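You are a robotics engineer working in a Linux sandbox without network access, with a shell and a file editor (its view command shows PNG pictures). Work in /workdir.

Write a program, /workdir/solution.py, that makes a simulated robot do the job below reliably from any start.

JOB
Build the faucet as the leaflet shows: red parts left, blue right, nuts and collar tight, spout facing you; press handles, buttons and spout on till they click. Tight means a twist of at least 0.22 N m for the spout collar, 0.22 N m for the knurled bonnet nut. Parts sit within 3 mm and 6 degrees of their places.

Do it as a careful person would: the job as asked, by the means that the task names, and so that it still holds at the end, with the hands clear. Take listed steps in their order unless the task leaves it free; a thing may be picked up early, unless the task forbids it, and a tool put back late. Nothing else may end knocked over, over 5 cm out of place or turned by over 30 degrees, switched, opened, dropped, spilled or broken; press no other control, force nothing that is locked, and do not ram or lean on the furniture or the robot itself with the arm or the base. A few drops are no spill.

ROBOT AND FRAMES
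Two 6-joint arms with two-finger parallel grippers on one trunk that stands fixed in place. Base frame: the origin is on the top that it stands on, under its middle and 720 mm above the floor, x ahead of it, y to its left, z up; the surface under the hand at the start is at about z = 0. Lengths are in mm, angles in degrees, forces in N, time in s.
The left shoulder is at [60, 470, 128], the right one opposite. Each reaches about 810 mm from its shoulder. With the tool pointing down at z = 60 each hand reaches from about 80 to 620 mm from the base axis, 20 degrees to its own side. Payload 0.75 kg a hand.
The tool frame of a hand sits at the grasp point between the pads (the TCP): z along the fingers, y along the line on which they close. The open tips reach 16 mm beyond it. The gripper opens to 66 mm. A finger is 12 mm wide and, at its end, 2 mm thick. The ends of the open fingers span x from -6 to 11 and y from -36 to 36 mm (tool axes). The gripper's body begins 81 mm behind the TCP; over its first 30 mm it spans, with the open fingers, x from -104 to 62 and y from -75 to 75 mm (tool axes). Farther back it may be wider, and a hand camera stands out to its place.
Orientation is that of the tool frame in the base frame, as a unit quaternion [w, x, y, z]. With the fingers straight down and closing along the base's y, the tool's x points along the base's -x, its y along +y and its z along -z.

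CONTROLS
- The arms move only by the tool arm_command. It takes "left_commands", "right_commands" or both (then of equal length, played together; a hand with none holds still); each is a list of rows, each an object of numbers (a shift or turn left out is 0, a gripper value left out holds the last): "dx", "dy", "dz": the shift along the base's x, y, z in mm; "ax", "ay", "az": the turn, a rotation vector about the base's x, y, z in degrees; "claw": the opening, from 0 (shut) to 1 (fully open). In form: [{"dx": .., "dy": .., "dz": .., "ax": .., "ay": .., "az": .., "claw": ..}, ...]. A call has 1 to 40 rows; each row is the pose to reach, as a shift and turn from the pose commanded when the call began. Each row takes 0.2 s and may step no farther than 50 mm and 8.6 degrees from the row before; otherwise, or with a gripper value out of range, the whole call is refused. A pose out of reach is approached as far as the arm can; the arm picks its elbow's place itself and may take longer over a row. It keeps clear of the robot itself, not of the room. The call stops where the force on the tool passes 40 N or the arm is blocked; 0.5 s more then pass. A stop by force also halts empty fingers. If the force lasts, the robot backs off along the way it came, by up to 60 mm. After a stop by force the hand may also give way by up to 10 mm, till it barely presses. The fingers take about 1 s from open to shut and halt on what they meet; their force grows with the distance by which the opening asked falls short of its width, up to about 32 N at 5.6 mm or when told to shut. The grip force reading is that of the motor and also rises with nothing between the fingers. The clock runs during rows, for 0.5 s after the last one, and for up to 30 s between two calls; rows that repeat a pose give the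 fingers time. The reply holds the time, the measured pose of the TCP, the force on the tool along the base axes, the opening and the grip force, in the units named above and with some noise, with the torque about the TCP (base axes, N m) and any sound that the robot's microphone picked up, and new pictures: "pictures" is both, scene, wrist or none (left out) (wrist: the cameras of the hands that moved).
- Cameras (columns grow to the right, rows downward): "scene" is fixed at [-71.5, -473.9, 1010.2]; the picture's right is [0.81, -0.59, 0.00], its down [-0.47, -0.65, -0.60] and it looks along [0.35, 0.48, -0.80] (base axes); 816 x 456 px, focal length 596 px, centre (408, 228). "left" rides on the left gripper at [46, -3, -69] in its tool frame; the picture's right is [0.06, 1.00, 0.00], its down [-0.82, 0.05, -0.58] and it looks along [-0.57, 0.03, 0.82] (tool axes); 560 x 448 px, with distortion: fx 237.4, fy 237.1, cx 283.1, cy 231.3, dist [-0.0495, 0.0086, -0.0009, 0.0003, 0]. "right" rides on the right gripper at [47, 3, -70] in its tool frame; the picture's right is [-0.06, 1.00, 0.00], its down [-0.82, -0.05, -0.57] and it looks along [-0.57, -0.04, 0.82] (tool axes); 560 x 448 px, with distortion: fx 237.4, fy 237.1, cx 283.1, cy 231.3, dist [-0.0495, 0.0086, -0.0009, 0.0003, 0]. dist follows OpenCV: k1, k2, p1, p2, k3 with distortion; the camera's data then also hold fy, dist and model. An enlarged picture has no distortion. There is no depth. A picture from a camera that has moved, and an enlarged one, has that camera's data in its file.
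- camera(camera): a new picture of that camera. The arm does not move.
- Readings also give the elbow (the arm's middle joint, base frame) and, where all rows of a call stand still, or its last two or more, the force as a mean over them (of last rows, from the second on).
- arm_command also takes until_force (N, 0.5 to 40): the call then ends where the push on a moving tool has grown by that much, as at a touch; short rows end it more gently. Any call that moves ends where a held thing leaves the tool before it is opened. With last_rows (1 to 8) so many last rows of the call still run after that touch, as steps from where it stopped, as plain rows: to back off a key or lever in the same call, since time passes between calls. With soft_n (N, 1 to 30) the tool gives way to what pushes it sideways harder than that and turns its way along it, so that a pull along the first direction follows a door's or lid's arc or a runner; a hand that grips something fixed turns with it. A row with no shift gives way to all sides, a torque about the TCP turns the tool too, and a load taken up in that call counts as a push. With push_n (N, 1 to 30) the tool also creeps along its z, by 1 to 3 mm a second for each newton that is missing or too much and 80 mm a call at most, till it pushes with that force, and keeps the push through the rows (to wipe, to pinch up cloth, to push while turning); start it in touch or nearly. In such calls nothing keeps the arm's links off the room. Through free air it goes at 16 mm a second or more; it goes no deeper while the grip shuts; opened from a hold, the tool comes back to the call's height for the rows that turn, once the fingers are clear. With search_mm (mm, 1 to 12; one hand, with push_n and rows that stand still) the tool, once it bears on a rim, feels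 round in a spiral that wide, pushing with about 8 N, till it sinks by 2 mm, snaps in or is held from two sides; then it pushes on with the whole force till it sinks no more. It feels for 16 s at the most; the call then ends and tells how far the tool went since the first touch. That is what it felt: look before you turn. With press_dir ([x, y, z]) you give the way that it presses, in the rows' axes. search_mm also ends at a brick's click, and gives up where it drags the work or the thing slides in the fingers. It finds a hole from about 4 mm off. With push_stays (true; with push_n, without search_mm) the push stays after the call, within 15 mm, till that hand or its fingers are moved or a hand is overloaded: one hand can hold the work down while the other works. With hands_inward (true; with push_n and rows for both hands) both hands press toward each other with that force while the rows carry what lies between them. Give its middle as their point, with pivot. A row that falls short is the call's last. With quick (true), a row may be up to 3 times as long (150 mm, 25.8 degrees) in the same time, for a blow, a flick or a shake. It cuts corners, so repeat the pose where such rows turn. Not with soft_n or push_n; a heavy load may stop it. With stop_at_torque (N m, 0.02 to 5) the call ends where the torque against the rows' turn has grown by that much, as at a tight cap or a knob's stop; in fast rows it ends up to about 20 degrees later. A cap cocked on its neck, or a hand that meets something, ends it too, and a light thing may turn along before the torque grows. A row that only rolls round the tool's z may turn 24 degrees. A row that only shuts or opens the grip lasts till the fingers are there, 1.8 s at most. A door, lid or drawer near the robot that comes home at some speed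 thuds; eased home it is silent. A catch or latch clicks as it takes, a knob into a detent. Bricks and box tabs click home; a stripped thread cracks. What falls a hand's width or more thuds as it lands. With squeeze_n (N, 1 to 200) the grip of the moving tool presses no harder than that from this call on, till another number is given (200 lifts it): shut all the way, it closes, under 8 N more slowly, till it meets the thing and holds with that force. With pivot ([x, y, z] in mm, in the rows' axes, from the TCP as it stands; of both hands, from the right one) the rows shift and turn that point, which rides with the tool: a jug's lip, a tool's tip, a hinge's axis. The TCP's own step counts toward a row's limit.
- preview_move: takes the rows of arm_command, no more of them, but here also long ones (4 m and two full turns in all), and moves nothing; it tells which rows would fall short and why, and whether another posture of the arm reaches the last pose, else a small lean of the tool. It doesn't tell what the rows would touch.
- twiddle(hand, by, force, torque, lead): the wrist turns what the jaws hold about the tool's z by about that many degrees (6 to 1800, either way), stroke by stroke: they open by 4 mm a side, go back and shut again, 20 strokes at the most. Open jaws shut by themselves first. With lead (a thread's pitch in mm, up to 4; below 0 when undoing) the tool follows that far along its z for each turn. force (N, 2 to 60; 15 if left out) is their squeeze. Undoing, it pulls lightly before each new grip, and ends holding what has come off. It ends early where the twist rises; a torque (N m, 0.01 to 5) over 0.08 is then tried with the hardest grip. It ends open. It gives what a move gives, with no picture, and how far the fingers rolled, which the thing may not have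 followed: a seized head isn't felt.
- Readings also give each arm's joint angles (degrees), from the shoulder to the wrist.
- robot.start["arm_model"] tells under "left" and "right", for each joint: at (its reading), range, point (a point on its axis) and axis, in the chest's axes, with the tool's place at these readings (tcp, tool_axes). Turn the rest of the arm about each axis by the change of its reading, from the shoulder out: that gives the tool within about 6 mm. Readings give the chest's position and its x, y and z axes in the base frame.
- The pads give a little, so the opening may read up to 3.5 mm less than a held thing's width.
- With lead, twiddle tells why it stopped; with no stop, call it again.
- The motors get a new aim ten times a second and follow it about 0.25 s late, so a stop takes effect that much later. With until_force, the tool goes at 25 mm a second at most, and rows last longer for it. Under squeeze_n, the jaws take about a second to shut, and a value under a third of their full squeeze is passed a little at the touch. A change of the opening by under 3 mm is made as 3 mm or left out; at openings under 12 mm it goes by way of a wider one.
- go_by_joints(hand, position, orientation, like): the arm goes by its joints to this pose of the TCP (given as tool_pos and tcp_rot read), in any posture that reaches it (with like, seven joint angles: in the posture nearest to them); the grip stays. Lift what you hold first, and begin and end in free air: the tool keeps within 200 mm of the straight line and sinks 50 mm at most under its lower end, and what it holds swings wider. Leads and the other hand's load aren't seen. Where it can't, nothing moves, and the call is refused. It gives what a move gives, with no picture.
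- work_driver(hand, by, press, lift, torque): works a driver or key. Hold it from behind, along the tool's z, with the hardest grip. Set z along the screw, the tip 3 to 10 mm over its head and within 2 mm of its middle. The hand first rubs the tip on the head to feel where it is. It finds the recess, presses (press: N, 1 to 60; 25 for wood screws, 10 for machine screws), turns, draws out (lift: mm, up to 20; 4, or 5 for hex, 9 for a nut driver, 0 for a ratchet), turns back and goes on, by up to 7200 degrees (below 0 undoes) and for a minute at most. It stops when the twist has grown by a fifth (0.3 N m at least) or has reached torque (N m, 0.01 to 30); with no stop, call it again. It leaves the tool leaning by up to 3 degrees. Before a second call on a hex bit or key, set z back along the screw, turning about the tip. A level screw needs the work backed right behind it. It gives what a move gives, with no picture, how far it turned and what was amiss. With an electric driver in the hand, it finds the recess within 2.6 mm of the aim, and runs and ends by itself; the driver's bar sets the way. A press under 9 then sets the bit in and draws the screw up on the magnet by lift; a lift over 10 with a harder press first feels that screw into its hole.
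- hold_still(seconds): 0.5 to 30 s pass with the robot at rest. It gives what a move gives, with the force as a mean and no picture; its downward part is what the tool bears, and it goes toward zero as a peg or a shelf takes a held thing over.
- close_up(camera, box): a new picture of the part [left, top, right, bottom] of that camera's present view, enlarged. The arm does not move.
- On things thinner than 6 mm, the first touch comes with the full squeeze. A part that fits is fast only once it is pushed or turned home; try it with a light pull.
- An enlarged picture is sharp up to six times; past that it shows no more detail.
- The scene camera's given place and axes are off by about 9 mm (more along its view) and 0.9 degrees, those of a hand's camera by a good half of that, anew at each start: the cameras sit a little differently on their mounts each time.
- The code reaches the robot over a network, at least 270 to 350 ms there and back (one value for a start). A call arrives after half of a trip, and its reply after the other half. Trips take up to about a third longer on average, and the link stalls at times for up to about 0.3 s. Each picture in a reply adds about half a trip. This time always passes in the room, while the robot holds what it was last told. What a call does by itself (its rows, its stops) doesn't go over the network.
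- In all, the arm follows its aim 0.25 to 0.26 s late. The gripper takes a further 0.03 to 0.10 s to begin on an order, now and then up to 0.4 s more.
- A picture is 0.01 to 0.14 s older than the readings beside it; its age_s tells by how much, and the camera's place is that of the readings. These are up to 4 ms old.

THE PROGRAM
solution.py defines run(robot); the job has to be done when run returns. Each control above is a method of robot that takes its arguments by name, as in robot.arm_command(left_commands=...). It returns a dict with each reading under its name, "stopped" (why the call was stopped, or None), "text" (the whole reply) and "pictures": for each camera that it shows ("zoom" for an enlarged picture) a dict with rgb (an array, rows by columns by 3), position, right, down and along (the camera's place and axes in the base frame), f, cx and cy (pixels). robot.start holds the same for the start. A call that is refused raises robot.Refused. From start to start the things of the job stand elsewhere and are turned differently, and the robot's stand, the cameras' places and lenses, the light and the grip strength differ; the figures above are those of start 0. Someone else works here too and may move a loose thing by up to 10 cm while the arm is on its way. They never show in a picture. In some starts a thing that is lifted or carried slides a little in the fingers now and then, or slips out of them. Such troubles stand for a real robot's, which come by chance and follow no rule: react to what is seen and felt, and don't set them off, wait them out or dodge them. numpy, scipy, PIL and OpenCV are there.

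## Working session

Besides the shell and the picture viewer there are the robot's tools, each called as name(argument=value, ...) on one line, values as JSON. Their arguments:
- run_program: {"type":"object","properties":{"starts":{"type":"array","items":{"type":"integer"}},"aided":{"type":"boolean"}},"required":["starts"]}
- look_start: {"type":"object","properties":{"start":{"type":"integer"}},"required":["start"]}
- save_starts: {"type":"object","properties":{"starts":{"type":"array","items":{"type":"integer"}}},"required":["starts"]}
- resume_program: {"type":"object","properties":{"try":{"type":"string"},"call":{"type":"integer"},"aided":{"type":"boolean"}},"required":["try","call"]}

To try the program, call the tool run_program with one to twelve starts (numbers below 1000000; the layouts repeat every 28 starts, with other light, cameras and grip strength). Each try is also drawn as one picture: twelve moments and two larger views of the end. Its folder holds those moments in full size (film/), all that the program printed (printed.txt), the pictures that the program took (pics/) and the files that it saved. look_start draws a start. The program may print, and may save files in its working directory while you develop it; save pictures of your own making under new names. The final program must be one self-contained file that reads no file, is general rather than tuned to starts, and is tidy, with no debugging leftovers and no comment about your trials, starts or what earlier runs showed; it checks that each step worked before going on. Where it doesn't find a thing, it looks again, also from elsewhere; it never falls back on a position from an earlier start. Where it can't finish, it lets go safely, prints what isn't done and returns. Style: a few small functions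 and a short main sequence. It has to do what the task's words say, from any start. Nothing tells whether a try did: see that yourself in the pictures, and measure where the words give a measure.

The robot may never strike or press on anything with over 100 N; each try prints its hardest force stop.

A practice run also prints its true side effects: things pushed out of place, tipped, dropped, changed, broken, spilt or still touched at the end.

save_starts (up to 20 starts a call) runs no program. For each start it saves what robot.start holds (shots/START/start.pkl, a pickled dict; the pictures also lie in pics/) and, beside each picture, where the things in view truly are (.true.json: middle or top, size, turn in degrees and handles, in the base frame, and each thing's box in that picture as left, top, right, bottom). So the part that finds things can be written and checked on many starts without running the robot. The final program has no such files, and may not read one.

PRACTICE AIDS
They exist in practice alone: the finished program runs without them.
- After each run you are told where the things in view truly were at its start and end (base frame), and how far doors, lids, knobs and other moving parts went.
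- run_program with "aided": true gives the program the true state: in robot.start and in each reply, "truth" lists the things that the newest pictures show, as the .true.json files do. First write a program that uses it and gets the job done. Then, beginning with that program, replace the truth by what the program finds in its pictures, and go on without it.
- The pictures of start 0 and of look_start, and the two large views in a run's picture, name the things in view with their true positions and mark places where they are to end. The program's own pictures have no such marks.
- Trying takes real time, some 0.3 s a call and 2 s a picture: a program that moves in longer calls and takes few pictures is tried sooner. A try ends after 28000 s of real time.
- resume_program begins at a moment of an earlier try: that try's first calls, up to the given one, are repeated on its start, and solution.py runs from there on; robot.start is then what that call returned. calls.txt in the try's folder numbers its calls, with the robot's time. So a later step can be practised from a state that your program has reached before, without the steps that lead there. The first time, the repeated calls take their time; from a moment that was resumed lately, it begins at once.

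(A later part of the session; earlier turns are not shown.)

```bash
cd /workdir; ls; ls dev dev/src; wc -l dev/src/*; cat dev/mk; cat /tmp/body.py
```

```text
dev
out
pics
runs
shots
solution.py
start0
dev:
__pycache__
ba0.py
ba1.py
body_full.py
build.py
cal0.py
cal1.py
dims.py
dims2.py
ev.py
faucet.py
fing.py
fing2.py
fing3.py
harness.py
idev.py
kin0.py
kin1.py
kin2.py
layouts.py
lib0.py
mk
mont.py
off.py
plans.py
play.py
prof.py
py
run_find.py
run_head.py
run_mech.py
sheet.py
slack.py
slack2.py
src
src_v1
src_v2
src_v3
src_v4
stiff.py
stub.py
t1.py
tab.py

dev/src:
a_geo.py
b_view.py
c_parts.py
d_arm.py
e_world.py
f_calib.py
g_find.py
h_plan.py
i_handle.py
j_build.py
  109 dev/src/a_geo.py
  217 dev/src/b_view.py
  162 dev/src/c_parts.py
  227 dev/src/d_arm.py
  113 dev/src/e_world.py
   71 dev/src/f_calib.py
  175 dev/src/g_find.py
  138 dev/src/h_plan.py
  169 dev/src/i_handle.py
  189 dev/src/j_build.py
 1570 total
#!/bin/bash
cd /workdir; python3 dev/build.py; cat dev/run_head.py dev/run_mech.py dev/run_find.py /tmp/body.py > solution.py; python3 -c "import sys; sys.path.insert(0,'dev'); import solution"
def main(R):
    w=World(R); survey(w); score(R,w); H.snapshot(w,'surveyed')
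    for i,seat in enumerate(SEATS):
        build(w,seat); H.snapshot(w,str(i))
    for arm in w.arms: park(w,arm)
```

```bash
cd /workdir; cat dev/src/a_geo.py dev/src/b_view.py dev/src/c_parts.py
```

```text
"""Builds the two-handle faucet of the leaflet with both arms. Lengths are in mm, angles in degrees.

Each arm calibrates itself on pictures of the base slab. The hand cameras then find the parts, and
every part is measured before it is gripped, again in the fingers, and once more where it was put.
"""
import contextlib
import functools
import itertools
from dataclasses import dataclass

import cv2
import numpy as np
from scipy.ndimage import gaussian_filter1d
from scipy.optimize import least_squares
from scipy.spatial import cKDTree
from scipy.spatial.transform import Rotation


class Trouble(Exception):
    """A step did not work."""


class Lost(Trouble):
    """A thing is not where it was thought to be."""

    def __init__(self, thing, what):
        super().__init__(f'the {thing.kind.name} {what}')
        self.thing = thing


# ---------------------------------------------------------------- poses (4 x 4)

inv, norm = np.linalg.inv, np.linalg.norm


def pose(place=(0, 0, 0), turn=(0, 0, 0)):
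    result = np.eye(4)
    result[:3, :3] = cv2.Rodrigues(np.radians(np.array(turn, float)))[0]
    result[:3, 3] = place
    return result


def about(axis, angle):
    return pose(turn=np.eye(3)['xyz'.index(axis)] * angle)


def raised(frame, height):
    return pose((0, 0, height)) @ frame


def swivelled(frame, angle):
    """A pose turned about the upright through its origin."""
    return moved(frame, np.array([0, 0, 0, 0, 0, angle]))


def carry(frame, points):
    return np.asarray(points, float) @ frame[:3, :3].T + frame[:3, 3]


def difference(goal, start):
    """The shift and the rotation vector, in base axes, that lead from one pose to another."""
    turn = Rotation.from_matrix(goal[:3, :3] @ start[:3, :3].T).as_rotvec(degrees=True)
    return np.r_[goal[:3, 3] - start[:3, 3], turn]


def moved(frame, step):
    result = pose(turn=step[3:]) @ frame
    result[:3, 3] = frame[:3, 3] + step[:3]
    return result


def strides(goal, start, shift, turn):
    """How many steps of at most a shift and a turn lie between two poses."""
    step = difference(goal, start)
    return int(max(norm(step[:3]) / shift, norm(step[3:]) / turn)) + 1


def heading(vector):
    return np.degrees(np.arctan2(vector[1], vector[0]))


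def tilt(frame):
    return np.degrees(np.arccos(np.clip(frame[2, 2], -1, 1)))


def wrap(angle, period=360):
    return (angle + period / 2) % period - period / 2


def grid(*axes):
    return np.stack(np.meshgrid(*axes, indexing='ij'), -1).reshape(-1, len(axes))


def box(low, high, step=8):
    """Points on the faces of a box."""
    points = grid(*(np.linspace(a, b, int((b - a) / step) + 2) for a, b in zip(low, high)))
    return points[((points == low) | (points == high)).any(1)]


def circle(radius, height, count=24):
    angle = np.arange(count) * 2 * np.pi / count
    return np.c_[radius * np.cos(angle), radius * np.sin(angle), np.full(count, height)]


def tube(radius, foot, top):
    """Points on a closed cylinder."""
    levels = [(radius, z) for z in np.linspace(foot, top, int((top - foot) / 8) + 2)]
    levels += [(r, top) for r in np.arange(2, radius, 8)]
    return np.vstack([circle(r, z, int(r * 0.8) + 4) for r, z in levels])


# ---------------------------------------------------------------- pictures and edge models

# A tint weighs red, green and blue so that a clear edge makes a step of about one, higher inside.
# Polished parts mirror what is round them, so any change of colour counts as their edge.
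ANY = np.zeros(3)
LIGHT = np.array([1, 1, 1]) / 120
YELLOW = np.array([1, 1, 0]) / 80
COOL = np.array([-1, 0, 1]) / 20
CHROME = np.array([0, 0, 1]) / 35
RED = np.array([1, -0.8, -0.2]) / 35
BLUE = np.array([-1, 0, 1]) / 45
UP = np.array([0, 0, 1.0])


def edges(points, tangents, tint, facing=UP):
    """Rows of point, tangent (inside on its left), tint and the side from which it can be seen."""
    return np.hstack([np.broadcast_to(a, np.shape(points)) for a in (points, tangents, tint, facing)])


def line(start, end, tint, count, facing=UP):
    start, end = np.array(start, float), np.array(end, float)
    points = start + np.outer(np.arange(count) + 0.5, end - start) / count
    return edges(points, (end - start) / norm(end - start), tint, facing)


def ring(radius, height, tint, x=0, y=0, count=36):
    points = circle(radius, height, count)
    return edges(points + (x, y, 0), np.cross(UP, points) / radius, tint)


def frame_of(x, y, half_x, half_y, tint, step, height=0):
    """The four sides of a level rectangle."""
    corners = np.array([(1, -1), (1, 1), (-1, 1), (-1, -1), (1, -1)]) * (half_x, half_y) + (x, y)
    return np.vstack([line((*a, height), (*b, height), tint, int(norm(b - a) / step))
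                      for a, b in zip(corners, corners[1:])])


def unit(vectors):
    return vectors / (norm(vectors, axis=-1, keepdims=True) + 1e-9)


class Lathe:
    """The edge model of a turned part, from the corners (radius, height) of its section, counterclockwise."""

    def __init__(self, *corners, grooves=(), upto=np.inf):
        self.corners, self.grooves, self.upto = np.array(corners, float), grooves, upto
        self.solid = np.zeros((320, 120), np.uint8)
        cv2.fillPoly(self.solid, [np.round(self.corners * 4).astype(np.int32) + (0, 2)], 1)
        self.solid = cv2.erode(self.solid, np.ones((3, 3)))

    def __call__(self, eye):
        sides = np.roll(self.corners, -1, 0) - self.corners
        normals = unit(sides[:, ::-1] * (1, -1))
        rows = [ring(radius, height, ANY) for radius, height in self.grooves]
        for (radius, height), side, before, after in zip(self.corners, sides, np.roll(normals, 1, 0), normals):
            rim = ring(radius + 1e-3, height, ANY, count=int(14 + 2 * radius))
            sight = np.c_[unit(rim[:, :2]) @ eye[:2] - radius, eye[2] - rim[:, 2]]
            first, second = sight @ before > 0, sight @ after > 0
            rows.append(rim[(radius > 0) & ((first != second) | first & (before @ after < 0.8))])
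            reach = radius - after[1] * (eye[2] - height) / max(after[0], 1e-6)
            for sign in (1, -1) if after[0] > 0 and abs(reach) < 0.9 * norm(eye[:2]) and norm(side) > 2 else ():
                turn = about('z', heading(eye) + sign * np.degrees(np.arccos(reach / norm(eye[:2]))))
                ends = carry(turn, [(radius, 0, height), (radius + side[0], 0, height + side[1])])
                rows.append(line(*ends, ANY, int(norm(side) / 2.5) + 1))
        rows = np.vstack(rows) * (np.arange(12) < 9)
        return rows[~self.hides(rows[:, :3], eye) & (rows[:, 2] < self.upto)]

    def hides(self, points, eye):
        probes = points[:, None] + unit(eye - points)[:, None] * np.arange(1, 70, 1.5)[:, None]
        cells = np.stack([norm(probes[..., :2], axis=2), probes[..., 2]], -1) * 4 + (0, 2)
        return sample(self.solid, cells).any(1)


def pipe(axis, radius, eye):
    """The outline of a bent tube from points along its middle."""
    tangents = unit(np.gradient(axis, axis=0))
    across = unit(np.cross(tangents, eye - axis))
    return np.vstack([edges(axis + side * across, tangents, ANY, 0) for side in (radius, -radius)])


def placed(model, frame):
    """An edge model moved to a pose."""
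    def rows_from(eye):
        rows = model(carry(inv(frame), eye))
        turn = frame[:3, :3].T
        return np.hstack([carry(frame, rows[:, :3]), rows[:, 3:6] @ turn, rows[:, 6:9], rows[:, 9:] @ turn])
    return rows_from


class View:
    """A picture without distortion, with the pose of its camera and what the fingers leave free."""

    def __init__(self, picture, eye):
        self.eye = eye
        self.focus = np.array([picture['f'], picture.get('fy', picture['f'])])
        self.centre = np.array([picture['cx'], picture['cy']]) - 0.5
        rgb = np.ascontiguousarray(picture['rgb'])
        if 'dist' in picture:
            matrix = np.r_[np.c_[np.diag(self.focus), self.centre], [[0, 0, 1]]]
            rgb = cv2.undistort(rgb, matrix, np.array(picture['dist'], float))
        self.rgb = rgb.astype(np.float32)
        self.free = np.ones(rgb.shape[:2], np.uint8)
        self.grain = min(np.sqrt(picture['f'] / 237), 2)

    def project(self, points):
        local = (points - self.eye[:3, 3]) @ self.eye[:3, :3]
        return local[..., :2] / np.maximum(local[..., 2:], 3) * self.focus + self.centre

    def cast(self, pixels, height):
        rays = np.c_[(pixels - self.centre) / self.focus, np.ones(len(pixels))] @ self.eye[:3, :3].T
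        return self.eye[:3, 3] + rays * (height - self.eye[2, 3]) / np.minimum(rays[:, 2:], -0.05)

    def cover(self, points):
        cv2.fillPoly(self.free, [self.project(points).astype(np.int32)], 0)

    def shadow(self, clouds):
        """The pixels that some things take up."""
        mask, points = np.zeros_like(self.free), np.vstack(clouds)
        for pixel, depth in zip(self.project(points).astype(int).tolist(), carry(inv(self.eye), points)[:, 2]):
            if depth > 40:
                cv2.circle(mask, pixel, int(8 * self.focus[0] / depth) + 1, 1, -1)
        return mask > 0

    def trace(self, model, frame):
        """The edges of a model that face the camera, their pixels and their outward normals."""
        rows = model(carry(inv(frame), self.eye[:3, 3]))
        sight = carry(inv(frame), self.eye[:3, 3]) - rows[:, :3]
        rows = rows[(sight * rows[:, 9:]).sum(1) >= 0]
        pixels = self.project(carry(frame, rows[:, :3]))
        along = self.project(carry(frame, rows[:, :3] + 0.1 * rows[:, 3:6])) - pixels
        normals = along[:, ::-1] * (-1, 1) / (norm(along, axis=1, keepdims=True) + 1e-9)
        return rows, pixels, normals


def sample(image, pixels):
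    pixels = np.clip(pixels, -9, 9999).astype(np.float32)
    return cv2.remap(image, pixels[..., 0], pixels[..., 1], cv2.INTER_LINEAR)


def contrast(steps, tints):
    """How well some steps of colour suit the tints of their edges."""
    return (steps * tints).sum(-1) + ~tints.any(-1) * norm(steps, axis=-1) / 45


def seek(view, model, frame, spread, rounds=5, count=1500):
    """The pose near frame, within a spread along and about its own axes, with the best contrast."""
    random = np.random.default_rng(0)
    mean, cover = np.zeros(6), np.diag(np.square(spread) + 1e-6)
    for _ in range(rounds):
        rows, pixels, normals = view.trace(model, frame @ pose(mean[:3], mean[3:]))
        steps = random.multivariate_normal(mean, cover, count)
        turns = Rotation.from_rotvec(steps[:, 3:], degrees=True).as_matrix()
        spots = view.project(carry(frame, rows[:, :3] @ turns.transpose(0, 2, 1) + steps[:, None, :3]))
        gap = np.clip(np.median(spots.std(0)) / 5, 1.5, 5 * view.grain)
        rgb = cv2.GaussianBlur(view.rgb, (0, 0), gap / 2)
        inner, outer = spots - gap * normals, spots + gap * normals
        values = contrast(sample(rgb, inner) - sample(rgb, outer), rows[:, 6:9])
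        seen = sample(view.free, inner) * sample(view.free, outer)
        order = np.argsort(-(np.clip(values, -1, 1) * seen).sum(1))
        best = steps[order[:count // 100]]
        mean, cover = best[:3].mean(0), 0.5 * np.cov(best.T) + 0.12 * cover
    return frame @ pose(best[0, :3], best[0, 3:])


def find_edges(view, rows, pixels, normals, reach):
    """How far along its normal each edge lies in the picture, whether it is clear, and in view."""
    offsets = np.arange(-reach - 3, reach + 3.1, 0.5)
    spots = pixels[:, None] + normals[:, None] * offsets[:, None] * view.grain
    values = sum(sample(view.rgb, spots + normals[:, None, ::-1] * (-aside, aside) * view.grain) for aside in (-1, 0, 1))
    slope = contrast(-gaussian_filter1d(values / 3, 2, axis=1, order=1), rows[:, None, 6:9])
    free = sample(view.free, spots).astype(np.float32)
    free = cv2.erode(free, np.ones((1, 9), np.uint8))
    peak = 6 + np.argmax((slope * free * (1 - 0.5 * (offsets / reach) ** 2))[:, 6:-6], 1)
    left, top, right = (slope[np.arange(len(peak)), peak + i] for i in (-1, 0, 1))
    fraction = np.clip((left - right) / np.minimum(left - 2 * top + right, -1e-9) / 2, -1, 1)
    seen = free[:, len(offsets) // 2] > 0
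    return offsets[peak] + fraction / 2, seen & (top > 0.04) & (top >= np.maximum(left, right)), seen


class Fit:
    """A model's pose fitted to the edges in a view, starting within a spread of a guess."""

    def __init__(self, view, model, guess, spread, reaches=(10, 6, 4, 3, 2)):
        prior, step = np.diag(1 / np.square(spread)), np.zeros(6)
        self.pose, self.share, self.count, self.weight = guess, 0, 0, prior
        for reach in reaches:
            rows, pixels, normals = view.trace(model, self.pose)
            offsets, clear, seen = find_edges(view, rows, pixels, normals, reach)
            if clear.sum() < 8:
                self.share = self.count = 0
                return
            nudged = [self.pose @ pose(d[:3], d[3:]) for d in np.eye(6) * 0.01]
            slopes = np.array([((view.project(carry(f, rows[:, :3])) - pixels) * normals).sum(1)
                               for f in nudged]).T * 100 / view.grain
            change = np.zeros(6)
            for scale in np.array([1, 0.5, 0.3, 0.25, 0.25]) * reach:
                trust = clear / (1 + ((offsets - slopes @ change) / scale) ** 2) / 1.5
                self.weight = slopes.T * trust @ slopes
                change = np.linalg.solve(self.weight + prior, slopes.T * trust @ offsets - prior @ step)
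            step += change
            self.pose = self.pose @ pose(change[:3], change[3:])
        self.count = (clear & (abs(offsets - slopes @ change) < 1)).sum()
        self.share = self.count / max(seen.sum(), len(rows) / 3)

    @property
    def score(self):
        return self.count * self.share


def locate(view, model, guess, spread, rounds=5):
    """The best of some fits within a spread of a guess."""
    found = seek(view, model, guess, spread, rounds)
    starts = (guess, (3, 2, 2)), (found, (4, 3, 2)), (found, (10, 6, 4, 3, 2))
    return max((Fit(view, model, start, np.add(spread, 0.01), reaches) for start, reaches in starts),
               key=lambda fit: fit.count)


# ---------------------------------------------------------------- the things

SLAB_HEIGHT, SIDE = 50, 100
SLAB_EDGES = np.vstack([
    frame_of(-46, SIDE, 8.35, 20.35, RED, 3), frame_of(-46, -SIDE, 8.35, 20.35, BLUE, 3),
    ring(10.8, 27, -YELLOW, y=SIDE), ring(8.85, 40, -YELLOW), ring(10.8, 27, -YELLOW, y=-SIDE)])
LABELS = np.vstack([box((-55, y - 21, -1), (-37, y + 21, 0)) for y in (-SIDE, SIDE)])
SLAB_RIM = frame_of(0, 0, 59.5, 169.2, COOL, 9)
SLAB_RIM[:, 9:] = np.cross(UP, SLAB_RIM[:, 3:6])
SLAB_CLOUD = np.vstack([box((-60, -170, -30), (60, 170, 0), 5), tube(15, 0, 40)]
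                       + [box((-80, y - 20, -SLAB_HEIGHT), (80, y + 20, -29), 5) for y in (-140, 140)]
                       + [tube(15, 0, 27) + (0, y, 0) for y in (-SIDE, SIDE)])


def slab_edges(eye):
    return np.vstack([SLAB_EDGES, SLAB_RIM])


def plate_edges(eye):
    """The plate's x axis points to its square end."""
    round_end = ring(27.4, 12, CHROME, x=-107, count=72)[20:53]
    corners = ring(11.4, 12, CHROME, x=123, y=16, count=40)[1:10], ring(11.4, 12, CHROME, x=123, y=-16, count=40)[31:]
    sides = [line((-105 * s, -27.4 * s, 12), (105 * s, -27.4 * s, 12), CHROME, 24) for s in (1, -1)]
    holes = [ring(15.7, 12, -CHROME, x=x, count=24) for x in (-SIDE, 0, SIDE)]
    return np.vstack([round_end, *corners, *sides, *holes, line((134.4, -15, 12), (134.4, 15, 12), CHROME, 6)])


COLLAR_EDGES = Lathe((14.7, 0), (20.5, 0), (20.5, 28), (14.7, 28))
NUT_EDGES = Lathe((14.5, 0), (18.6, 0), (18.4, 19), (8.9, 19), (8.9, 14.6), (14.5, 14.6))
DOME_EDGES = Lathe((19, 0), (24.8, 0), (24.4, 20), (23.5, 24.5), (21.3, 28.5), (17.7, 31), (12, 32), (9.2, 32),
                   (9.2, 27.5), (15, 25), (19, 18))
CARTRIDGE_EDGES = Lathe((0, 0), (9.2, 0), (10.2, 1), (10.2, 25.8), (8.45, 25.8), (8.45, 39.4), (5.85, 39.4),
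                        (5.85, 64.5), (4.75, 66), (0, 66), grooves=((10.2, 5), (10.2, 19)))
BUTTON_EDGES = Lathe((0, 0), (6, 0), (6, 7.4), (10.55, 7.4), (10.55, 15.8), (7, 17.5), (0, 18.5))
HUB_EDGES = Lathe((0, 0), (12.6, 0), (12, 34), (6.5, 34), (6.5, 26), (0, 26))


def handle_edges(eye):
    rows = np.vstack([pipe(carry(about('z', angle), grid(x, [0], [26])), radius, eye) for angle in (0, 90, 180, 270)
                      for x, radius in (((14, 16, 18, 20), 4.2), ((23.5, 25, 26.5), 5.9))])
    return np.vstack([HUB_EDGES(eye), rows[~HUB_EDGES.hides(rows[:, :3], eye)]])


def spout_axis(step):
    """The middle line of the spout, from the top of its sleeve to its outlet, which lies toward x."""
    arc, riser = np.arange(0, np.pi + 0.15, step / 55), np.arange(78, 154, step)
    x, z = np.r_[0 * riser, 55 - 55 * np.cos(arc)], np.r_[riser, 154.5 + 55 * np.sin(arc)]
    return np.c_[x, 0 * x, z]


SLEEVE_EDGES = Lathe((0, 29.5), (13.8, 29.5), (13.8, 69.5), (9, 79), (0, 79), upto=74)
OUTLET_EDGES = placed(Lathe((0, 0), (10.5, 0), (10.5, 16.5), (8.9, 16.5), (8.9, 30), (0, 30), upto=17), pose((110, 0, 126)))


def spout_edges(eye):
    rows, middle = np.vstack([SLEEVE_EDGES(eye), OUTLET_EDGES(eye), pipe(spout_axis(4), 8.9, eye)]), spout_axis(4) - eye
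    sights = rows[:, :3] - eye
    along = unit(sights) @ middle.T
    behind = (norm(middle, axis=1) ** 2 - along ** 2 < 8 ** 2) & (along < norm(sights, axis=1, keepdims=True) - 10)
    return rows[~behind.any(1)]


def block_edges(eye):
    holes = [ring(radius, 22, -LIGHT, x, y, 12) for x, radius in ((-86, 10.5), (-23, 6)) for y in (-27.5, 27.5)]
    return np.vstack([frame_of(-55.5, 0, 54, 49.5, LIGHT, 8, 22), frame_of(82, 0, 26, 49.5, LIGHT, 8, 39), *holes])


def leaflet_edges(eye):
    corners = (134, 210, 265), (0, 210, 0), (0, -210, 0), (134, -210, 265)
    return np.vstack([line(a, b, COOL, 30, (-1, 0, 0.5)) for a, b in zip(corners, corners[1:])])


@dataclass(eq=False)
class Kind:
    name: str
    colour: str
    mark: float             # height at which that shows
    cloud: np.ndarray
    edges: object
    grip: tuple = ()        # height for the middle of the pads, and the opening that is read there
    waist: tuple = ()       # the same for turning it over
    rests: tuple = (0,)     # leans of its axis at which it can rest
    offset: float = 3.5     # of its axis along the tool's x
    spins: tuple = (0,)     # turns of the hand about its axis that suit it
    period: int = 15        # the least turn about its axis that makes no difference

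    @property
    def height(self):
        return self.cloud[:, 2].max()

    @property
    def round(self):
        return self.period < 90

    def rest(self, frame):
        return min(self.rests, key=lambda lean: abs(lean - tilt(frame)))

    def middle(self, frame):
        """The point about which it turns on a level top."""
        return carry(frame, (0, 0, self.height / 2 * (self.rest(frame) > 0)))

    def resting(self, place, bearing=0, lean=0):
        """Its pose on a level top, with its middle over a place."""
        frame = about('z', bearing) @ about('y', lean) @ about('z', self.spins[0] * (lean > 0))
        return pose(place - np.r_[self.middle(frame)[:2], carry(frame, self.cloud)[:, 2].min()]) @ frame


def cartridge(colour):
    return Kind(f'{colour} cartridge', colour, 14, np.vstack([tube(10, 0, 39), tube(6, 39, 66)]), CARTRIDGE_EDGES,
                (52, 10.5), (19, 19.4), (0, 90))


def button(colour):
    return Kind(f'{colour} button', colour, 14, np.vstack([tube(6, 0, 7), tube(10.5, 7, 18.5)]), BUTTON_EDGES,
                (18, 19.3), (11, 19.3), (0, 90, 180))


PLATE = Kind('deck plate', 'grey', 12, box((-135, -28, 0), (135, 28, 12)), plate_edges, (11, 55.2), spins=(0, 180), period=360)
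COLLAR = Kind('collar', 'grey', 26, tube(21, 0, 28), COLLAR_EDGES, (16, 40.3), (14, 40.3), (0, 90), 0)
NUT = Kind('nut', 'brass', 14, tube(19, 0, 19), NUT_EDGES, (13, 36.3), (9.5, 36.3), (0, 90, 180), 0)
DOME = Kind('dome', 'grey', 27, tube(24.5, 0, 32), DOME_EDGES, (12, 48.1), (13, 48.1), (0, 90, 180))
HANDLE_CLOUD = np.vstack([tube(12.5, 0, 34), box((-29, -5, 21), (29, 5, 31)), box((-5, -29, 21), (5, 29, 31))])
HANDLE = Kind('handle', 'grey', 28, HANDLE_CLOUD, handle_edges, (30, 26.3), (26, 30), (0, 67, 180), 4, (45,), 90)
RED_CARTRIDGE, BLUE_CARTRIDGE = cartridge('red'), cartridge('blue')
RED_BUTTON, BLUE_BUTTON = button('red'), button('blue')
SPOUT_CLOUD = np.vstack([tube(8, 0, 29), tube(14, 29, 72), tube(10.5, 126, 143) + (110, 0, 0)]
                        + [spout_axis(7) + 9 * side for side in np.r_[np.eye(3), -np.eye(3)]])
SPOUT = Kind('spout', '', 0, SPOUT_CLOUD, spout_edges, (150, 17), spins=(180,), period=360)
BLOCK_CLOUD = np.vstack([box((-110, -50, 0), (-2, 50, 22)), box((-2, -50, 0), (56, 50, 12)), box((56, -50, 0), (108, 50, 39))])
BLOCK = Kind('block', 'pale', 25, BLOCK_CLOUD, block_edges, period=360)
LEAFLET_CLOUD = np.array([(x + (134 - x) * z / 265, y, z) for x, y, z in grid((0, 193), range(-210, 211, 10), range(0, 271, 9))])
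LEAFLET = Kind('leaflet', '', 0, LEAFLET_CLOUD, leaflet_edges)
SOCKET = pose((83, 0, 10), (0, 0, -90)) @ about('y', 2)
KIT = (BLOCK, PLATE, RED_CARTRIDGE, BLUE_CARTRIDGE, RED_BUTTON, BLUE_BUTTON, NUT, NUT, COLLAR, DOME, DOME, HANDLE, HANDLE)


@dataclass(eq=False)
class Thing:
    kind: Kind
    pose: np.ndarray
    share: float = 1        # of its edges that were seen when it was found
    fitted: bool = False
    turned: float = 0       # how far it has been screwed on

    def cloud(self):
        return carry(self.pose, self.kind.cloud)


def fit_thing(view, kind, frame, spread, origin=np.eye(4)):
    """Fits a thing's pose. The spread is along and about the axes of origin, which is given in the thing's frame."""
    fit = locate(view, placed(kind.edges, inv(origin)), frame @ origin, spread)
    fit.pose = fit.pose @ inv(origin)
    return fit


def fit_resting(view, kind, frame, shift, rise=0.5):
    """Fits a thing that may have slid and turned on a level top."""
    lying = 0 < kind.rest(frame) < 180
    turn = shift * (3.5 if lying or kind is HANDLE else 0 if kind.round else 0.05 if kind is SPOUT else 0.4)
    return fit_thing(view, kind, frame, (shift, shift, rise, 0.3, 0.3, turn), inv(frame) @ pose(kind.middle(frame)))
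```

```bash
cd /workdir; cat dev/src/d_arm.py dev/src/e_world.py dev/src/f_calib.py
```

```text
# ---------------------------------------------------------------- the arms

DOWN = about('y', 180)
UPPER_ARM, FOREARM, WRIST = np.array([60.0, 0, 300]), 300, 200
LOWEST, HIGHEST = np.array([-170, -98, 35, -165, 8, -168]), np.array([170, 66, 172, 165, 121, 168])
FULL_OPENING, TIP, HARDEST = 66, 16, 200
FINGER_OUTLINE = np.array([(-2, -0.5, 17), (10, -0.5, 17), (10, 2, 17), (12.5, 14, -4), (15, 23, -21), (18, 37, -32),
                           (16, 42, -40), (9, 42, -48), (-8, 58, -61), (-28, 58, -66), (-28, 5, -66)])
FINGER = np.vstack([grid(np.linspace(-2 - 26 * t, 10 + 18 * t, 3 + int(4 * t)),
                         np.linspace(0, 3 + 30 * min(1.5 * t, 1), 2 + int(3 * t)), [TIP - 80 * t])
                    for t in np.linspace(0, 1, 11)])
HAND = np.vstack([box((-36, -76, -112), (32, 76, -80), 14), box((-105, -26, -142), (-30, 26, -98), 14),
                  box((40, -12, -95), (66, 12, -58), 12), box((-32, -32, -230), (32, 32, -112), 22)])
ELBOW = grid((-30, 80), (-35, 35), (240, 325))
# How far off the readings may be: joint zeros, droop under gravity, camera mount, shoulder place.
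ERROR_SPREAD = np.r_[1, 1, 1, 2.5, 2.5, 2.5, 0.01, 0.3, 0.3, 0.3, 0.3, 0.01, 6, 6, 6, 0.5, 0.5, 0.5, 1.5, 1.5, 1]


def forward(joints):
    """The tool's pose from the shoulder."""
    forearm = about('z', joints[0]) @ about('y', joints[1] + joints[2])
    tool = forearm @ about('z', joints[3]) @ about('y', joints[4]) @ about('z', joints[5])
    tool[:3, 3] = elbow(joints) + FOREARM * forearm[:3, 2] + WRIST * tool[:3, 2]
    return tool


def elbow(joints):
    return carry(about('z', joints[0]) @ about('y', joints[1]), UPPER_ARM)


def backward(tool):
    """The joint angles, elbow up, for a pose from the shoulder."""
    wrist = tool[:3, 3] - WRIST * tool[:3, 2]
    span, upper = norm(wrist), norm(UPPER_ARM)
    lean, up, down = np.degrees(np.arccos(np.clip(
        [wrist[2] / span, (upper ** 2 + span ** 2 - FOREARM ** 2) / (2 * upper * span),
         (FOREARM ** 2 + span ** 2 - upper ** 2) / (2 * FOREARM * span)], -1, 1)))
    shoulder = lean - up - heading(UPPER_ARM[::-2])
    rest = about('y', -lean - down) @ about('z', -heading(wrist)) @ tool
    return np.array([heading(wrist), shoulder, lean + down - shoulder, heading(rest[:2, 2]), tilt(rest),
                     heading(rest[2, :2] * (-1, 1))])


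def droop(joints):
    q = np.radians(joints)
    pitch = q[1] + q[2]
    return np.sin([0, q[1], pitch, q[3], pitch + q[4], 0])


def play(joints):
    """How far each joint trails its command by friction, which at the shoulder grows with the reach."""
    return np.array([0.08, 0.15 + norm(forward(joints)[:2, 3]) / 680, 0.42, 0.15, 0.15, 0.12])


def sag(joints):
    """How far each joint's command lies above where the arm's weight leaves it."""
    return np.array([0, -norm(forward(joints)[:2, 3]) / 430, -0.3, 0, -0.15, 0])


def finger_edges(opening):
    strokes = (((11.6, 13.5, -4), (10.7, 1.6, 9.3), 14), ((8.4, 0, TIP), (0.5, 0, TIP), 6),
               ((-2.55, 0.27, 13), (-17.5, 4.3, -30), 20))
    rows = []
    for (start, end, count), side in itertools.product(strokes, (1, -1)):
        ends = (np.array([start, end]) + (0, opening / 2, 0)) * (1, side, 1)
        rows.append(line(*ends[::side], -LIGHT, count, facing=0))
    return np.vstack(rows)


class Link:
    """The robot's controls, keeping the newest readings and counting the clicks heard."""

    def __init__(self, robot):
        self.robot, self.readings, self.clicks = robot, robot.start, 0

    def __call__(self, control, **arguments):
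        try:
            reply = getattr(self.robot, control)(**arguments)
        except self.robot.Refused as refusal:
            raise Trouble(f'{control} was refused: {refusal}') from None
        if 'left_tool_pos' in reply:
            self.readings = reply
        self.clicks += 'snap' in str(reply.get('heard'))
        return reply


class Arm:
    """One arm with its camera. Poses are true ones, as far as the calibration in `error` knows."""

    def __init__(self, link, side):
        self.link, self.side, self.sign = link, side, 1 if side == 'left' else -1
        self.shoulder = np.add(link.readings['arm_model'][side]['point'][1], link.readings['chest position'])
        self.error = np.zeros(len(ERROR_SPREAD))
        self.sightings = []
        self.slack = np.zeros(6)
        self.load = self.hold = self.grip = self.origin = None
        self.lens = {key: link.readings['pictures'][side][key] for key in ('f', 'cx', 'cy')}

    def reading(self, name):
        return np.array(self.link.readings[f'{self.side}_{name}'])

    def joints(self):
        """The joint angles as read, sharpened by the finer reading of the tool's place."""
        angles = np.delete(self.reading('joint angles'), 2)
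        angles[[0, 3, 5]] *= -self.sign
        tool = forward(angles)
        tool[:3, 3] = self.reading('tool_pos') - self.shoulder
        return angles + wrap(backward(tool) - angles)

    def tool(self, joints=None, error=None):
        joints = self.joints() if joints is None else joints
        error = self.error if error is None else error
        return pose(self.shoulder + error[18:]) @ forward(joints + error[:6] + error[6:12] * droop(joints))

    def mount(self, error=None):
        error = self.error if error is None else error
        usual = pose((47, -3 * self.sign, -70), (-1.05 * self.sign, -35.1, -3.35 * self.sign))
        return moved(usual @ about('z', 90), error[12:18])

    def joints_for(self, tool):
        joints = backward(pose(-self.shoulder - self.error[18:]) @ tool)
        return joints - self.error[:6] - self.error[6:12] * droop(joints)

    def reaches(self, tool):
        joints = self.joints_for(tool)
        return (joints > LOWEST).all() and (joints < HIGHEST).all()

    def load_pose(self):
        return self.tool() @ self.hold

    def opening(self):
        return float(self.reading('grip_width'))

    def feels(self, grip):
        """Whether the shut fingers have something between them that is as wide as the grip expects."""
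        return abs(self.opening() - grip.width) < 4.5 and self.reading('grasp_force') > 8

    def body(self, tool, opening):
        """Points on the fingers, the hand, the forearm and the elbow."""
        finger, joints = FINGER + (0, opening / 2, 0), self.joints_for(tool)
        upper = pose(self.shoulder) @ about('z', joints[0]) @ about('y', joints[1])
        forearm = np.linspace(carry(upper, UPPER_ARM), carry(tool, (0, 0, -WRIST)), 12)[2:] - (0, 0, 35)
        return np.vstack([carry(tool, np.vstack([finger, finger * (1, -1, 1), HAND])), forearm, carry(upper, ELBOW)])

    def send(self, steps, opening=None, **options):
        rows = [dict(zip(('dx', 'dy', 'dz', 'ax', 'ay', 'az'), map(float, step))) for step in steps]
        if opening is not None:
            for row in rows:
                row['claw'] = min(opening / FULL_OPENING, 1.0)
        return self.link('arm_command', **{f'{self.side}_commands': rows}, **options)

    def steer(self, stops, opening=None, **options):
        """Goes through joint angles, a row each, leading every joint by the play that its friction makes."""
        start, slack, lag = self.joints(), self.slack, play(stops[-1])
        aims = [start + sag(start) + slack]
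        for before, joints in zip([start, *stops], stops):
            way = np.sign(joints - before)
            slack = np.where(abs(joints - before) > 0.04, way * np.maximum(lag, way * slack), slack)
            aim = joints + sag(joints) + slack
            aims.extend(np.linspace(aims[-1], aim, strides(forward(aim), forward(aims[-1]), 47, 8.2) + 1)[1:])
        reply = self.send([difference(forward(aim), forward(aims[0])) for aim in aims[1:]], opening, **options)
        wound = np.clip(slack + stops[-1] - self.joints(), -lag - 0.6, lag + 0.6)
        idle = np.minimum(abs(self.joints() - start), abs(stops[-1] - start)) < 0.12
        self.slack = np.where(idle, wound, np.clip(slack, -lag, lag)) * (not reply['stopped'])
        return reply

    def roll(self, angle, rest=0, **options):
        """Turns the wrist alone, and rests for some rows."""
        angles = np.r_[np.linspace(0, angle, int(abs(angle) / 8) + 2)[1:], [angle] * rest]
        return self.steer(self.joints() + np.outer(angles, np.eye(6)[5]), **options)

    def slide(self, goal, pace=10, **options):
        """Goes straight to the goal."""
        start, end = forward(self.joints()), forward(self.joints_for(goal))
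        shares = np.linspace(0, 1, strides(end, start, pace, 5) + 1)[1:]
        return self.steer([backward(moved(start, share * difference(end, start))) for share in shares], **options)

    def follow(self, route, pace, opening=None):
        """Goes through a list of joint angles."""
        stops = [self.joints()]
        for goal in route:
            for count in itertools.count(1):
                leg = np.linspace(stops[-1], goal, count + 1)
                tools = [forward(joints) for joints in leg]
                if all(strides(b, a, pace, 6.2) == 1 for a, b in zip(tools, tools[1:])):
                    break
            stops.extend(leg[1:] if abs(goal - leg[0]).max() > 0.01 else [])
        for first in range(1, len(stops), 26):
            reply = self.steer(stops[first:first + 26], opening)
            if reply['stopped']:
                raise Trouble(f'the {self.side} arm was stopped: {reply["stopped"]}')

    def settle(self, start, goal, tolerance=1.3):
        """Comes to the goal from about the start in equal steps of every joint, so that none of them sticks."""
        joints = self.joints_for(goal)
        lead = self.joints_for(start) - joints
        lead[[0, 3, 5]] = np.where(lead[[0, 3, 5]] < -0.3, -1, 1) * (1.3, 2.0, 1.8)
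        for _ in range(3):
            for rest in (1, 0.5, 0):
                self.follow([joints + rest * lead], 20 if rest == 1 else 4)
            if norm((inv(goal) @ self.tool())[:2, 3]) < tolerance:
                break

    def set_opening(self, opening, **options):
        return self.send([np.zeros(6)], opening, **options)

    def view(self, picture, masked=True, joints=None):
        tool = self.tool(joints)
        view = View(picture, tool @ self.mount())
        for side in (1, -1) if masked else ():
            view.cover(carry(tool, (FINGER_OUTLINE + (0, self.opening() / 2, 0)) * (1, side, 1)))
        view.free[-20:] &= 'dist' not in picture
        return view

    def picture(self):
        return self.send([np.zeros(6)], pictures='wrist')['pictures'][self.side]

    def zoom(self, points, margin=14):
        """An enlarged view of the place where some points are."""
        local = carry(inv(self.tool() @ self.mount()), points)
        pixels = local[:, :2] / np.maximum(local[:, 2:], 3) * self.lens['f'] + (self.lens['cx'], self.lens['cy'])
        half = np.clip((np.ptp(pixels, axis=0) / 2 + margin).dot(np.diag([1, 1.25])).max(), 48, 270) * np.array([1, 0.8])
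        middle = np.clip((pixels.min(0) + pixels.max(0)) / 2, half, (560, 448) - half)
        part = [int(v) for v in np.r_[middle - half, middle + half]]
        return self.view(self.link('close_up', camera=self.side, box=part)['pictures']['zoom'])


# ---------------------------------------------------------------- the workplace and ways through it

POST = np.vstack([tube(62, 0, 50), tube(52, 50, 110)] + [tube(32, z, z + 40) - (0.25 * (z - 110), 0, 0) for z in range(110, 600, 40)])
ARM_BASE = np.vstack([tube(102, 0, 20), tube(58, 20, 80), tube(48, 80, 170)])
WALL = grid(np.arange(-100, 760, 12), [0], np.arange(0, 620, 12))
FENCE = grid([745], np.arange(-1000, 900, 12), np.arange(0, 620, 12))
UNKNOWN = grid(np.arange(120, 760, 12), np.arange(-800, 760, 12), [0])


class World:
    """The arms, the slab's pose and the things that have been found."""

    def __init__(self, robot):
        link = Link(robot)
        self.arms = [Arm(link, 'left'), Arm(link, 'right')]
        self.slab = None
        self.things, self.pictures = [], []
        self.wall = -585        # the table is known to be free this far to the right
        self.ceiling = 268      # the height of what may stand on it unseen
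        self.lost_at = None

    def missing(self, wanted=KIT):
        kinds = [thing.kind for thing in self.things]
        return [kind for kind in dict.fromkeys(wanted) if kinds.count(kind) < KIT.count(kind)]

    def add(self, thing):
        """Keeps a find, unless it is known already or surer ones make up the kit. The block comes with the spout."""
        twins = [twin for twin in self.things if twin.kind is thing.kind and not twin.fitted]
        if all(norm(twin.pose[:2, 3] - thing.pose[:2, 3]) > 45 for twin in twins):
            surplus = thing.kind not in self.missing()
            self.things += [thing] + [Thing(SPOUT, thing.pose @ SOCKET)] * (thing.kind is BLOCK and not surplus)
            if surplus:
                self.things.remove(thing if thing.kind is BLOCK else min(twins + [thing], key=lambda twin: twin.share))

    def forget(self, thing):
        if not thing.fitted:
            self.lost_at = thing.pose[:3, 3]
            self.things = [other for other in self.things if other is not thing and (thing.kind, other.kind) != (SPOUT, BLOCK)]

    def fixtures(self, slab=SLAB_CLOUD):
        clouds = [POST] + [ARM_BASE + arm.shoulder * (1, 1, 0) for arm in self.arms]
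        return clouds if self.slab is None else clouds + [carry(self.slab, slab)]

    def obstacles(self, without=()):
        clouds = [FENCE, WALL + (0, self.wall, 0), *self.fixtures()]
        clouds += [thing.cloud() for thing in self.things if thing not in without]
        return cKDTree(np.vstack(clouds + [UNKNOWN + (0, 0, self.ceiling)] * bool(self.ceiling)))


def clearance(obstacles, points, most=40):
    return min(obstacles.query(points, distance_upper_bound=most)[0].min(), most)


def overhead(arm, tool, height):
    """Joint angles that lift the tool to a height, drawn toward the shoulder as far as it has to be."""
    tool = raised(tool, max(height - tool[2, 3], 0))
    inward = (arm.shoulder - tool[:3, 3]) * (1, 1, 0)
    options = np.array([arm.joints_for(pose(share * inward) @ tool) for share in np.arange(0, 0.6, 0.02)])
    allowed = np.clip(options, LOWEST, HIGHEST)
    return allowed[np.argmin(norm(options - allowed, axis=1) + 0.1 * np.arange(len(options)))]


def fly(world, arm, goal, opening=None):
    """Takes the hand to a pose over the lowest way that is clear."""
    obstacles, start = world.obstacles([arm.load]), arm.tool()
    load = carry(arm.hold, arm.load.kind.cloud) if arm.load else np.zeros((0, 3))

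    def room(tool):
        points = np.vstack([arm.body(tool, max(arm.opening(), opening or 0)), carry(tool, load)])
        return min(clearance(obstacles, points), points[:, 2].min())

    ends, choices = np.array([room(start), room(goal)]), []
    for height in (0, 130, 180, 240, 300, 350, 400, 460)[int(norm(difference(goal, start)[:2]) > 60):]:
        route = [arm.joints(), overhead(arm, start, height), overhead(arm, goal, height), arm.joints_for(goal)]
        tools = [arm.tool(joints) for a, b in zip(route, route[1:])
                 for joints in np.linspace(a, b, int(abs(b - a).max() / 3) + 2)]
        away = np.array([[norm(tool[:3, 3] - end[:3, 3]) for end in (start, goal)] for tool in tools])
        needed = np.minimum((ends + away / 4).min(1), 30)
        choices.append((min(room(tool) - need for tool, need in zip(tools, needed)), route))
        if choices[-1][0] > -4:
            break
    arm.follow(max(choices, key=lambda choice: choice[0])[1][1:], 28 if arm.load else 32, opening)
    if norm(arm.tool()[:3, 3] - goal[:3, 3]) > 14:
        arm.slide(goal)


def park(world, arm):
    home = pose(arm.shoulder * (1, 1, 0) + (280, -20 * arm.sign, 350)) @ DOWN
    fly(world, arm, home)


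def travel(world, arm, goal, opening=None):
    for other in world.arms:
        if other is not arm and other.sign * other.tool()[1, 3] < 380:
            park(world, other)
    fly(world, arm, goal, opening)


def viewpoint(world, arm, target, distance, out=0, aside=0, roll=0):
    """A free pose from which the camera has the target above the fingers, near the leans asked for."""
    bearing, obstacles = about('z', heading(target - arm.shoulder)), world.obstacles()
    sight = arm.mount()[:3, 3], np.array([-0.17, 0, 0.985])
    changes = grid(np.arange(-20, 71, 10), (0, -15, 15), (0, -30, 30, -60, 60, -90, 90), (1, 1.2, 1.45, 1.75, 2.1, 2.5))
    for more, side, turn, scale in changes[np.argsort(abs(changes - (0, 0, 0, 1)) @ (1, 1, 0.3, 70))]:
        tool = bearing @ about('y', -out - more + 10) @ about('x', aside + side) @ DOWN @ about('z', roll + turn)
        tool[:3, 3] = target - carry(tool, sight[0] + sight[1] * distance * scale)
        if arm.reaches(tool) and tool[2, 3] > world.ceiling + 32:
            points = arm.body(tool, FULL_OPENING)
            if clearance(obstacles, points) > 28 and points[:, 2].min() > 30:
                return tool
    raise Trouble(f'no place to look from at {np.round(target)}')


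# ---------------------------------------------------------------- calibration

def note_sighting(arm, view, fit, joints, floor):
    """Keeps the pose in the camera of the slab, or of the fingers if no joint angles are given."""
    spread = inv(fit.weight + 1e-3 * np.eye(6)) + np.diag(np.square(floor))
    arm.sightings.append((joints, inv(view.eye) @ fit.pose, np.linalg.cholesky(inv(spread)).T))


def calibrate(world):
    """Fits both arms' errors and the slab's place to all sightings."""
    def misses(values):
        slab = pose((*values[:2], SLAB_HEIGHT), (0, 0, values[2]))
        result = [(values[:3] - (290, 0, 0)) / (50, 500, 5)]
        for arm, error in zip(world.arms, values[3:].reshape(2, -1)):
            result.append(error / ERROR_SPREAD)
            for joints, seen, weight in arm.sightings:
                found = arm.mount(error) @ seen
                if joints is not None:
                    found = inv(slab) @ arm.tool(joints, error) @ found
                result.append(weight @ difference(found, pose()))
        return np.concatenate(result)

    start = np.r_[(290, 0) if world.slab is None else world.slab[:2, 3], 0, world.arms[0].error, world.arms[1].error]
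    values = least_squares(misses, start, loss='soft_l1', f_scale=2, x_scale='jac', max_nfev=8).x
    world.slab = pose((*values[:2], SLAB_HEIGHT), (0, 0, values[2]))
    for arm, error in zip(world.arms, values[3:].reshape(2, -1)):
        arm.error = error


def sight_fingers(arm, picture):
    view, rows = arm.view(picture, masked=False), finger_edges(arm.opening())
    guess = seek(view, lambda eye: rows, arm.tool(), (6, 6, 8, 0, 0, 0))
    fit = Fit(view, lambda eye: rows, guess, (6, 6, 6, 0.4, 0.4, 0.4))
    if fit.share > 0.5:
        note_sighting(arm, view, fit, None, (0.5, 0.3, 0.5, 0.5, 0.5, 0.5))
        arm.error[12:15] = (inv(fit.pose) @ view.eye)[:3, 3] - arm.mount(0 * arm.error)[:3, 3]
    return fit.share > 0.5


def sight_slab(world, arm, picture):
    view = arm.view(picture)
    known = sum(joints is not None for joints, _, _ in arm.sightings)
    guess = world.slab if known else spot_slab(view)
    scale = 1 if known < 3 else 0.3
    guess = seek(view, slab_edges, guess, np.array([12, 12, 12, 3, 3, 2.5]) * scale, rounds=7)
    fit = Fit(view, slab_edges, guess, (20, 20, 20, 5, 5, 5))
    good = fit.share > 0.42 and fit.count > 70
    if good:
        note_sighting(arm, view, fit, arm.joints(), (0.2, 0.2, 0.2, 0.04, 0.04, 0.04))
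        calibrate(world)
    return good


def study_slab(world, arm, looks):
    """Takes sightings of the slab: each look is a place along it, a distance, two leans and a roll."""
    for along, distance, out, aside, roll in looks:
        target = np.array([290, 60 * arm.sign - 60 + along, SLAB_HEIGHT]) if world.slab is None \
            else carry(world.slab, (-10, along * arm.sign, 0))
        travel(world, arm, viewpoint(world, arm, target, distance, out, aside * arm.sign, roll * arm.sign))
        picture = arm.picture()
        if sum(joints is None for joints, _, _ in arm.sightings) < 2:
            sight_fingers(arm, picture)
        sight_slab(world, arm, picture)
        world.pictures.append((arm, arm.joints(), picture))


HIGH_LOOKS = ((0, 370, 10, 0, -45), (0, 370, 10, -15, 40), (30, 370, 20, 15, -110), (0, 370, 25, 0, 110))
LOW_LOOKS = ((50, 200, 10, 0, -40), (0, 220, 10, 20, 60), (0, 200, 20, -20, -130), (-50, 200, 10, 0, 10),
             (50, 220, -10, 0, 130))
```

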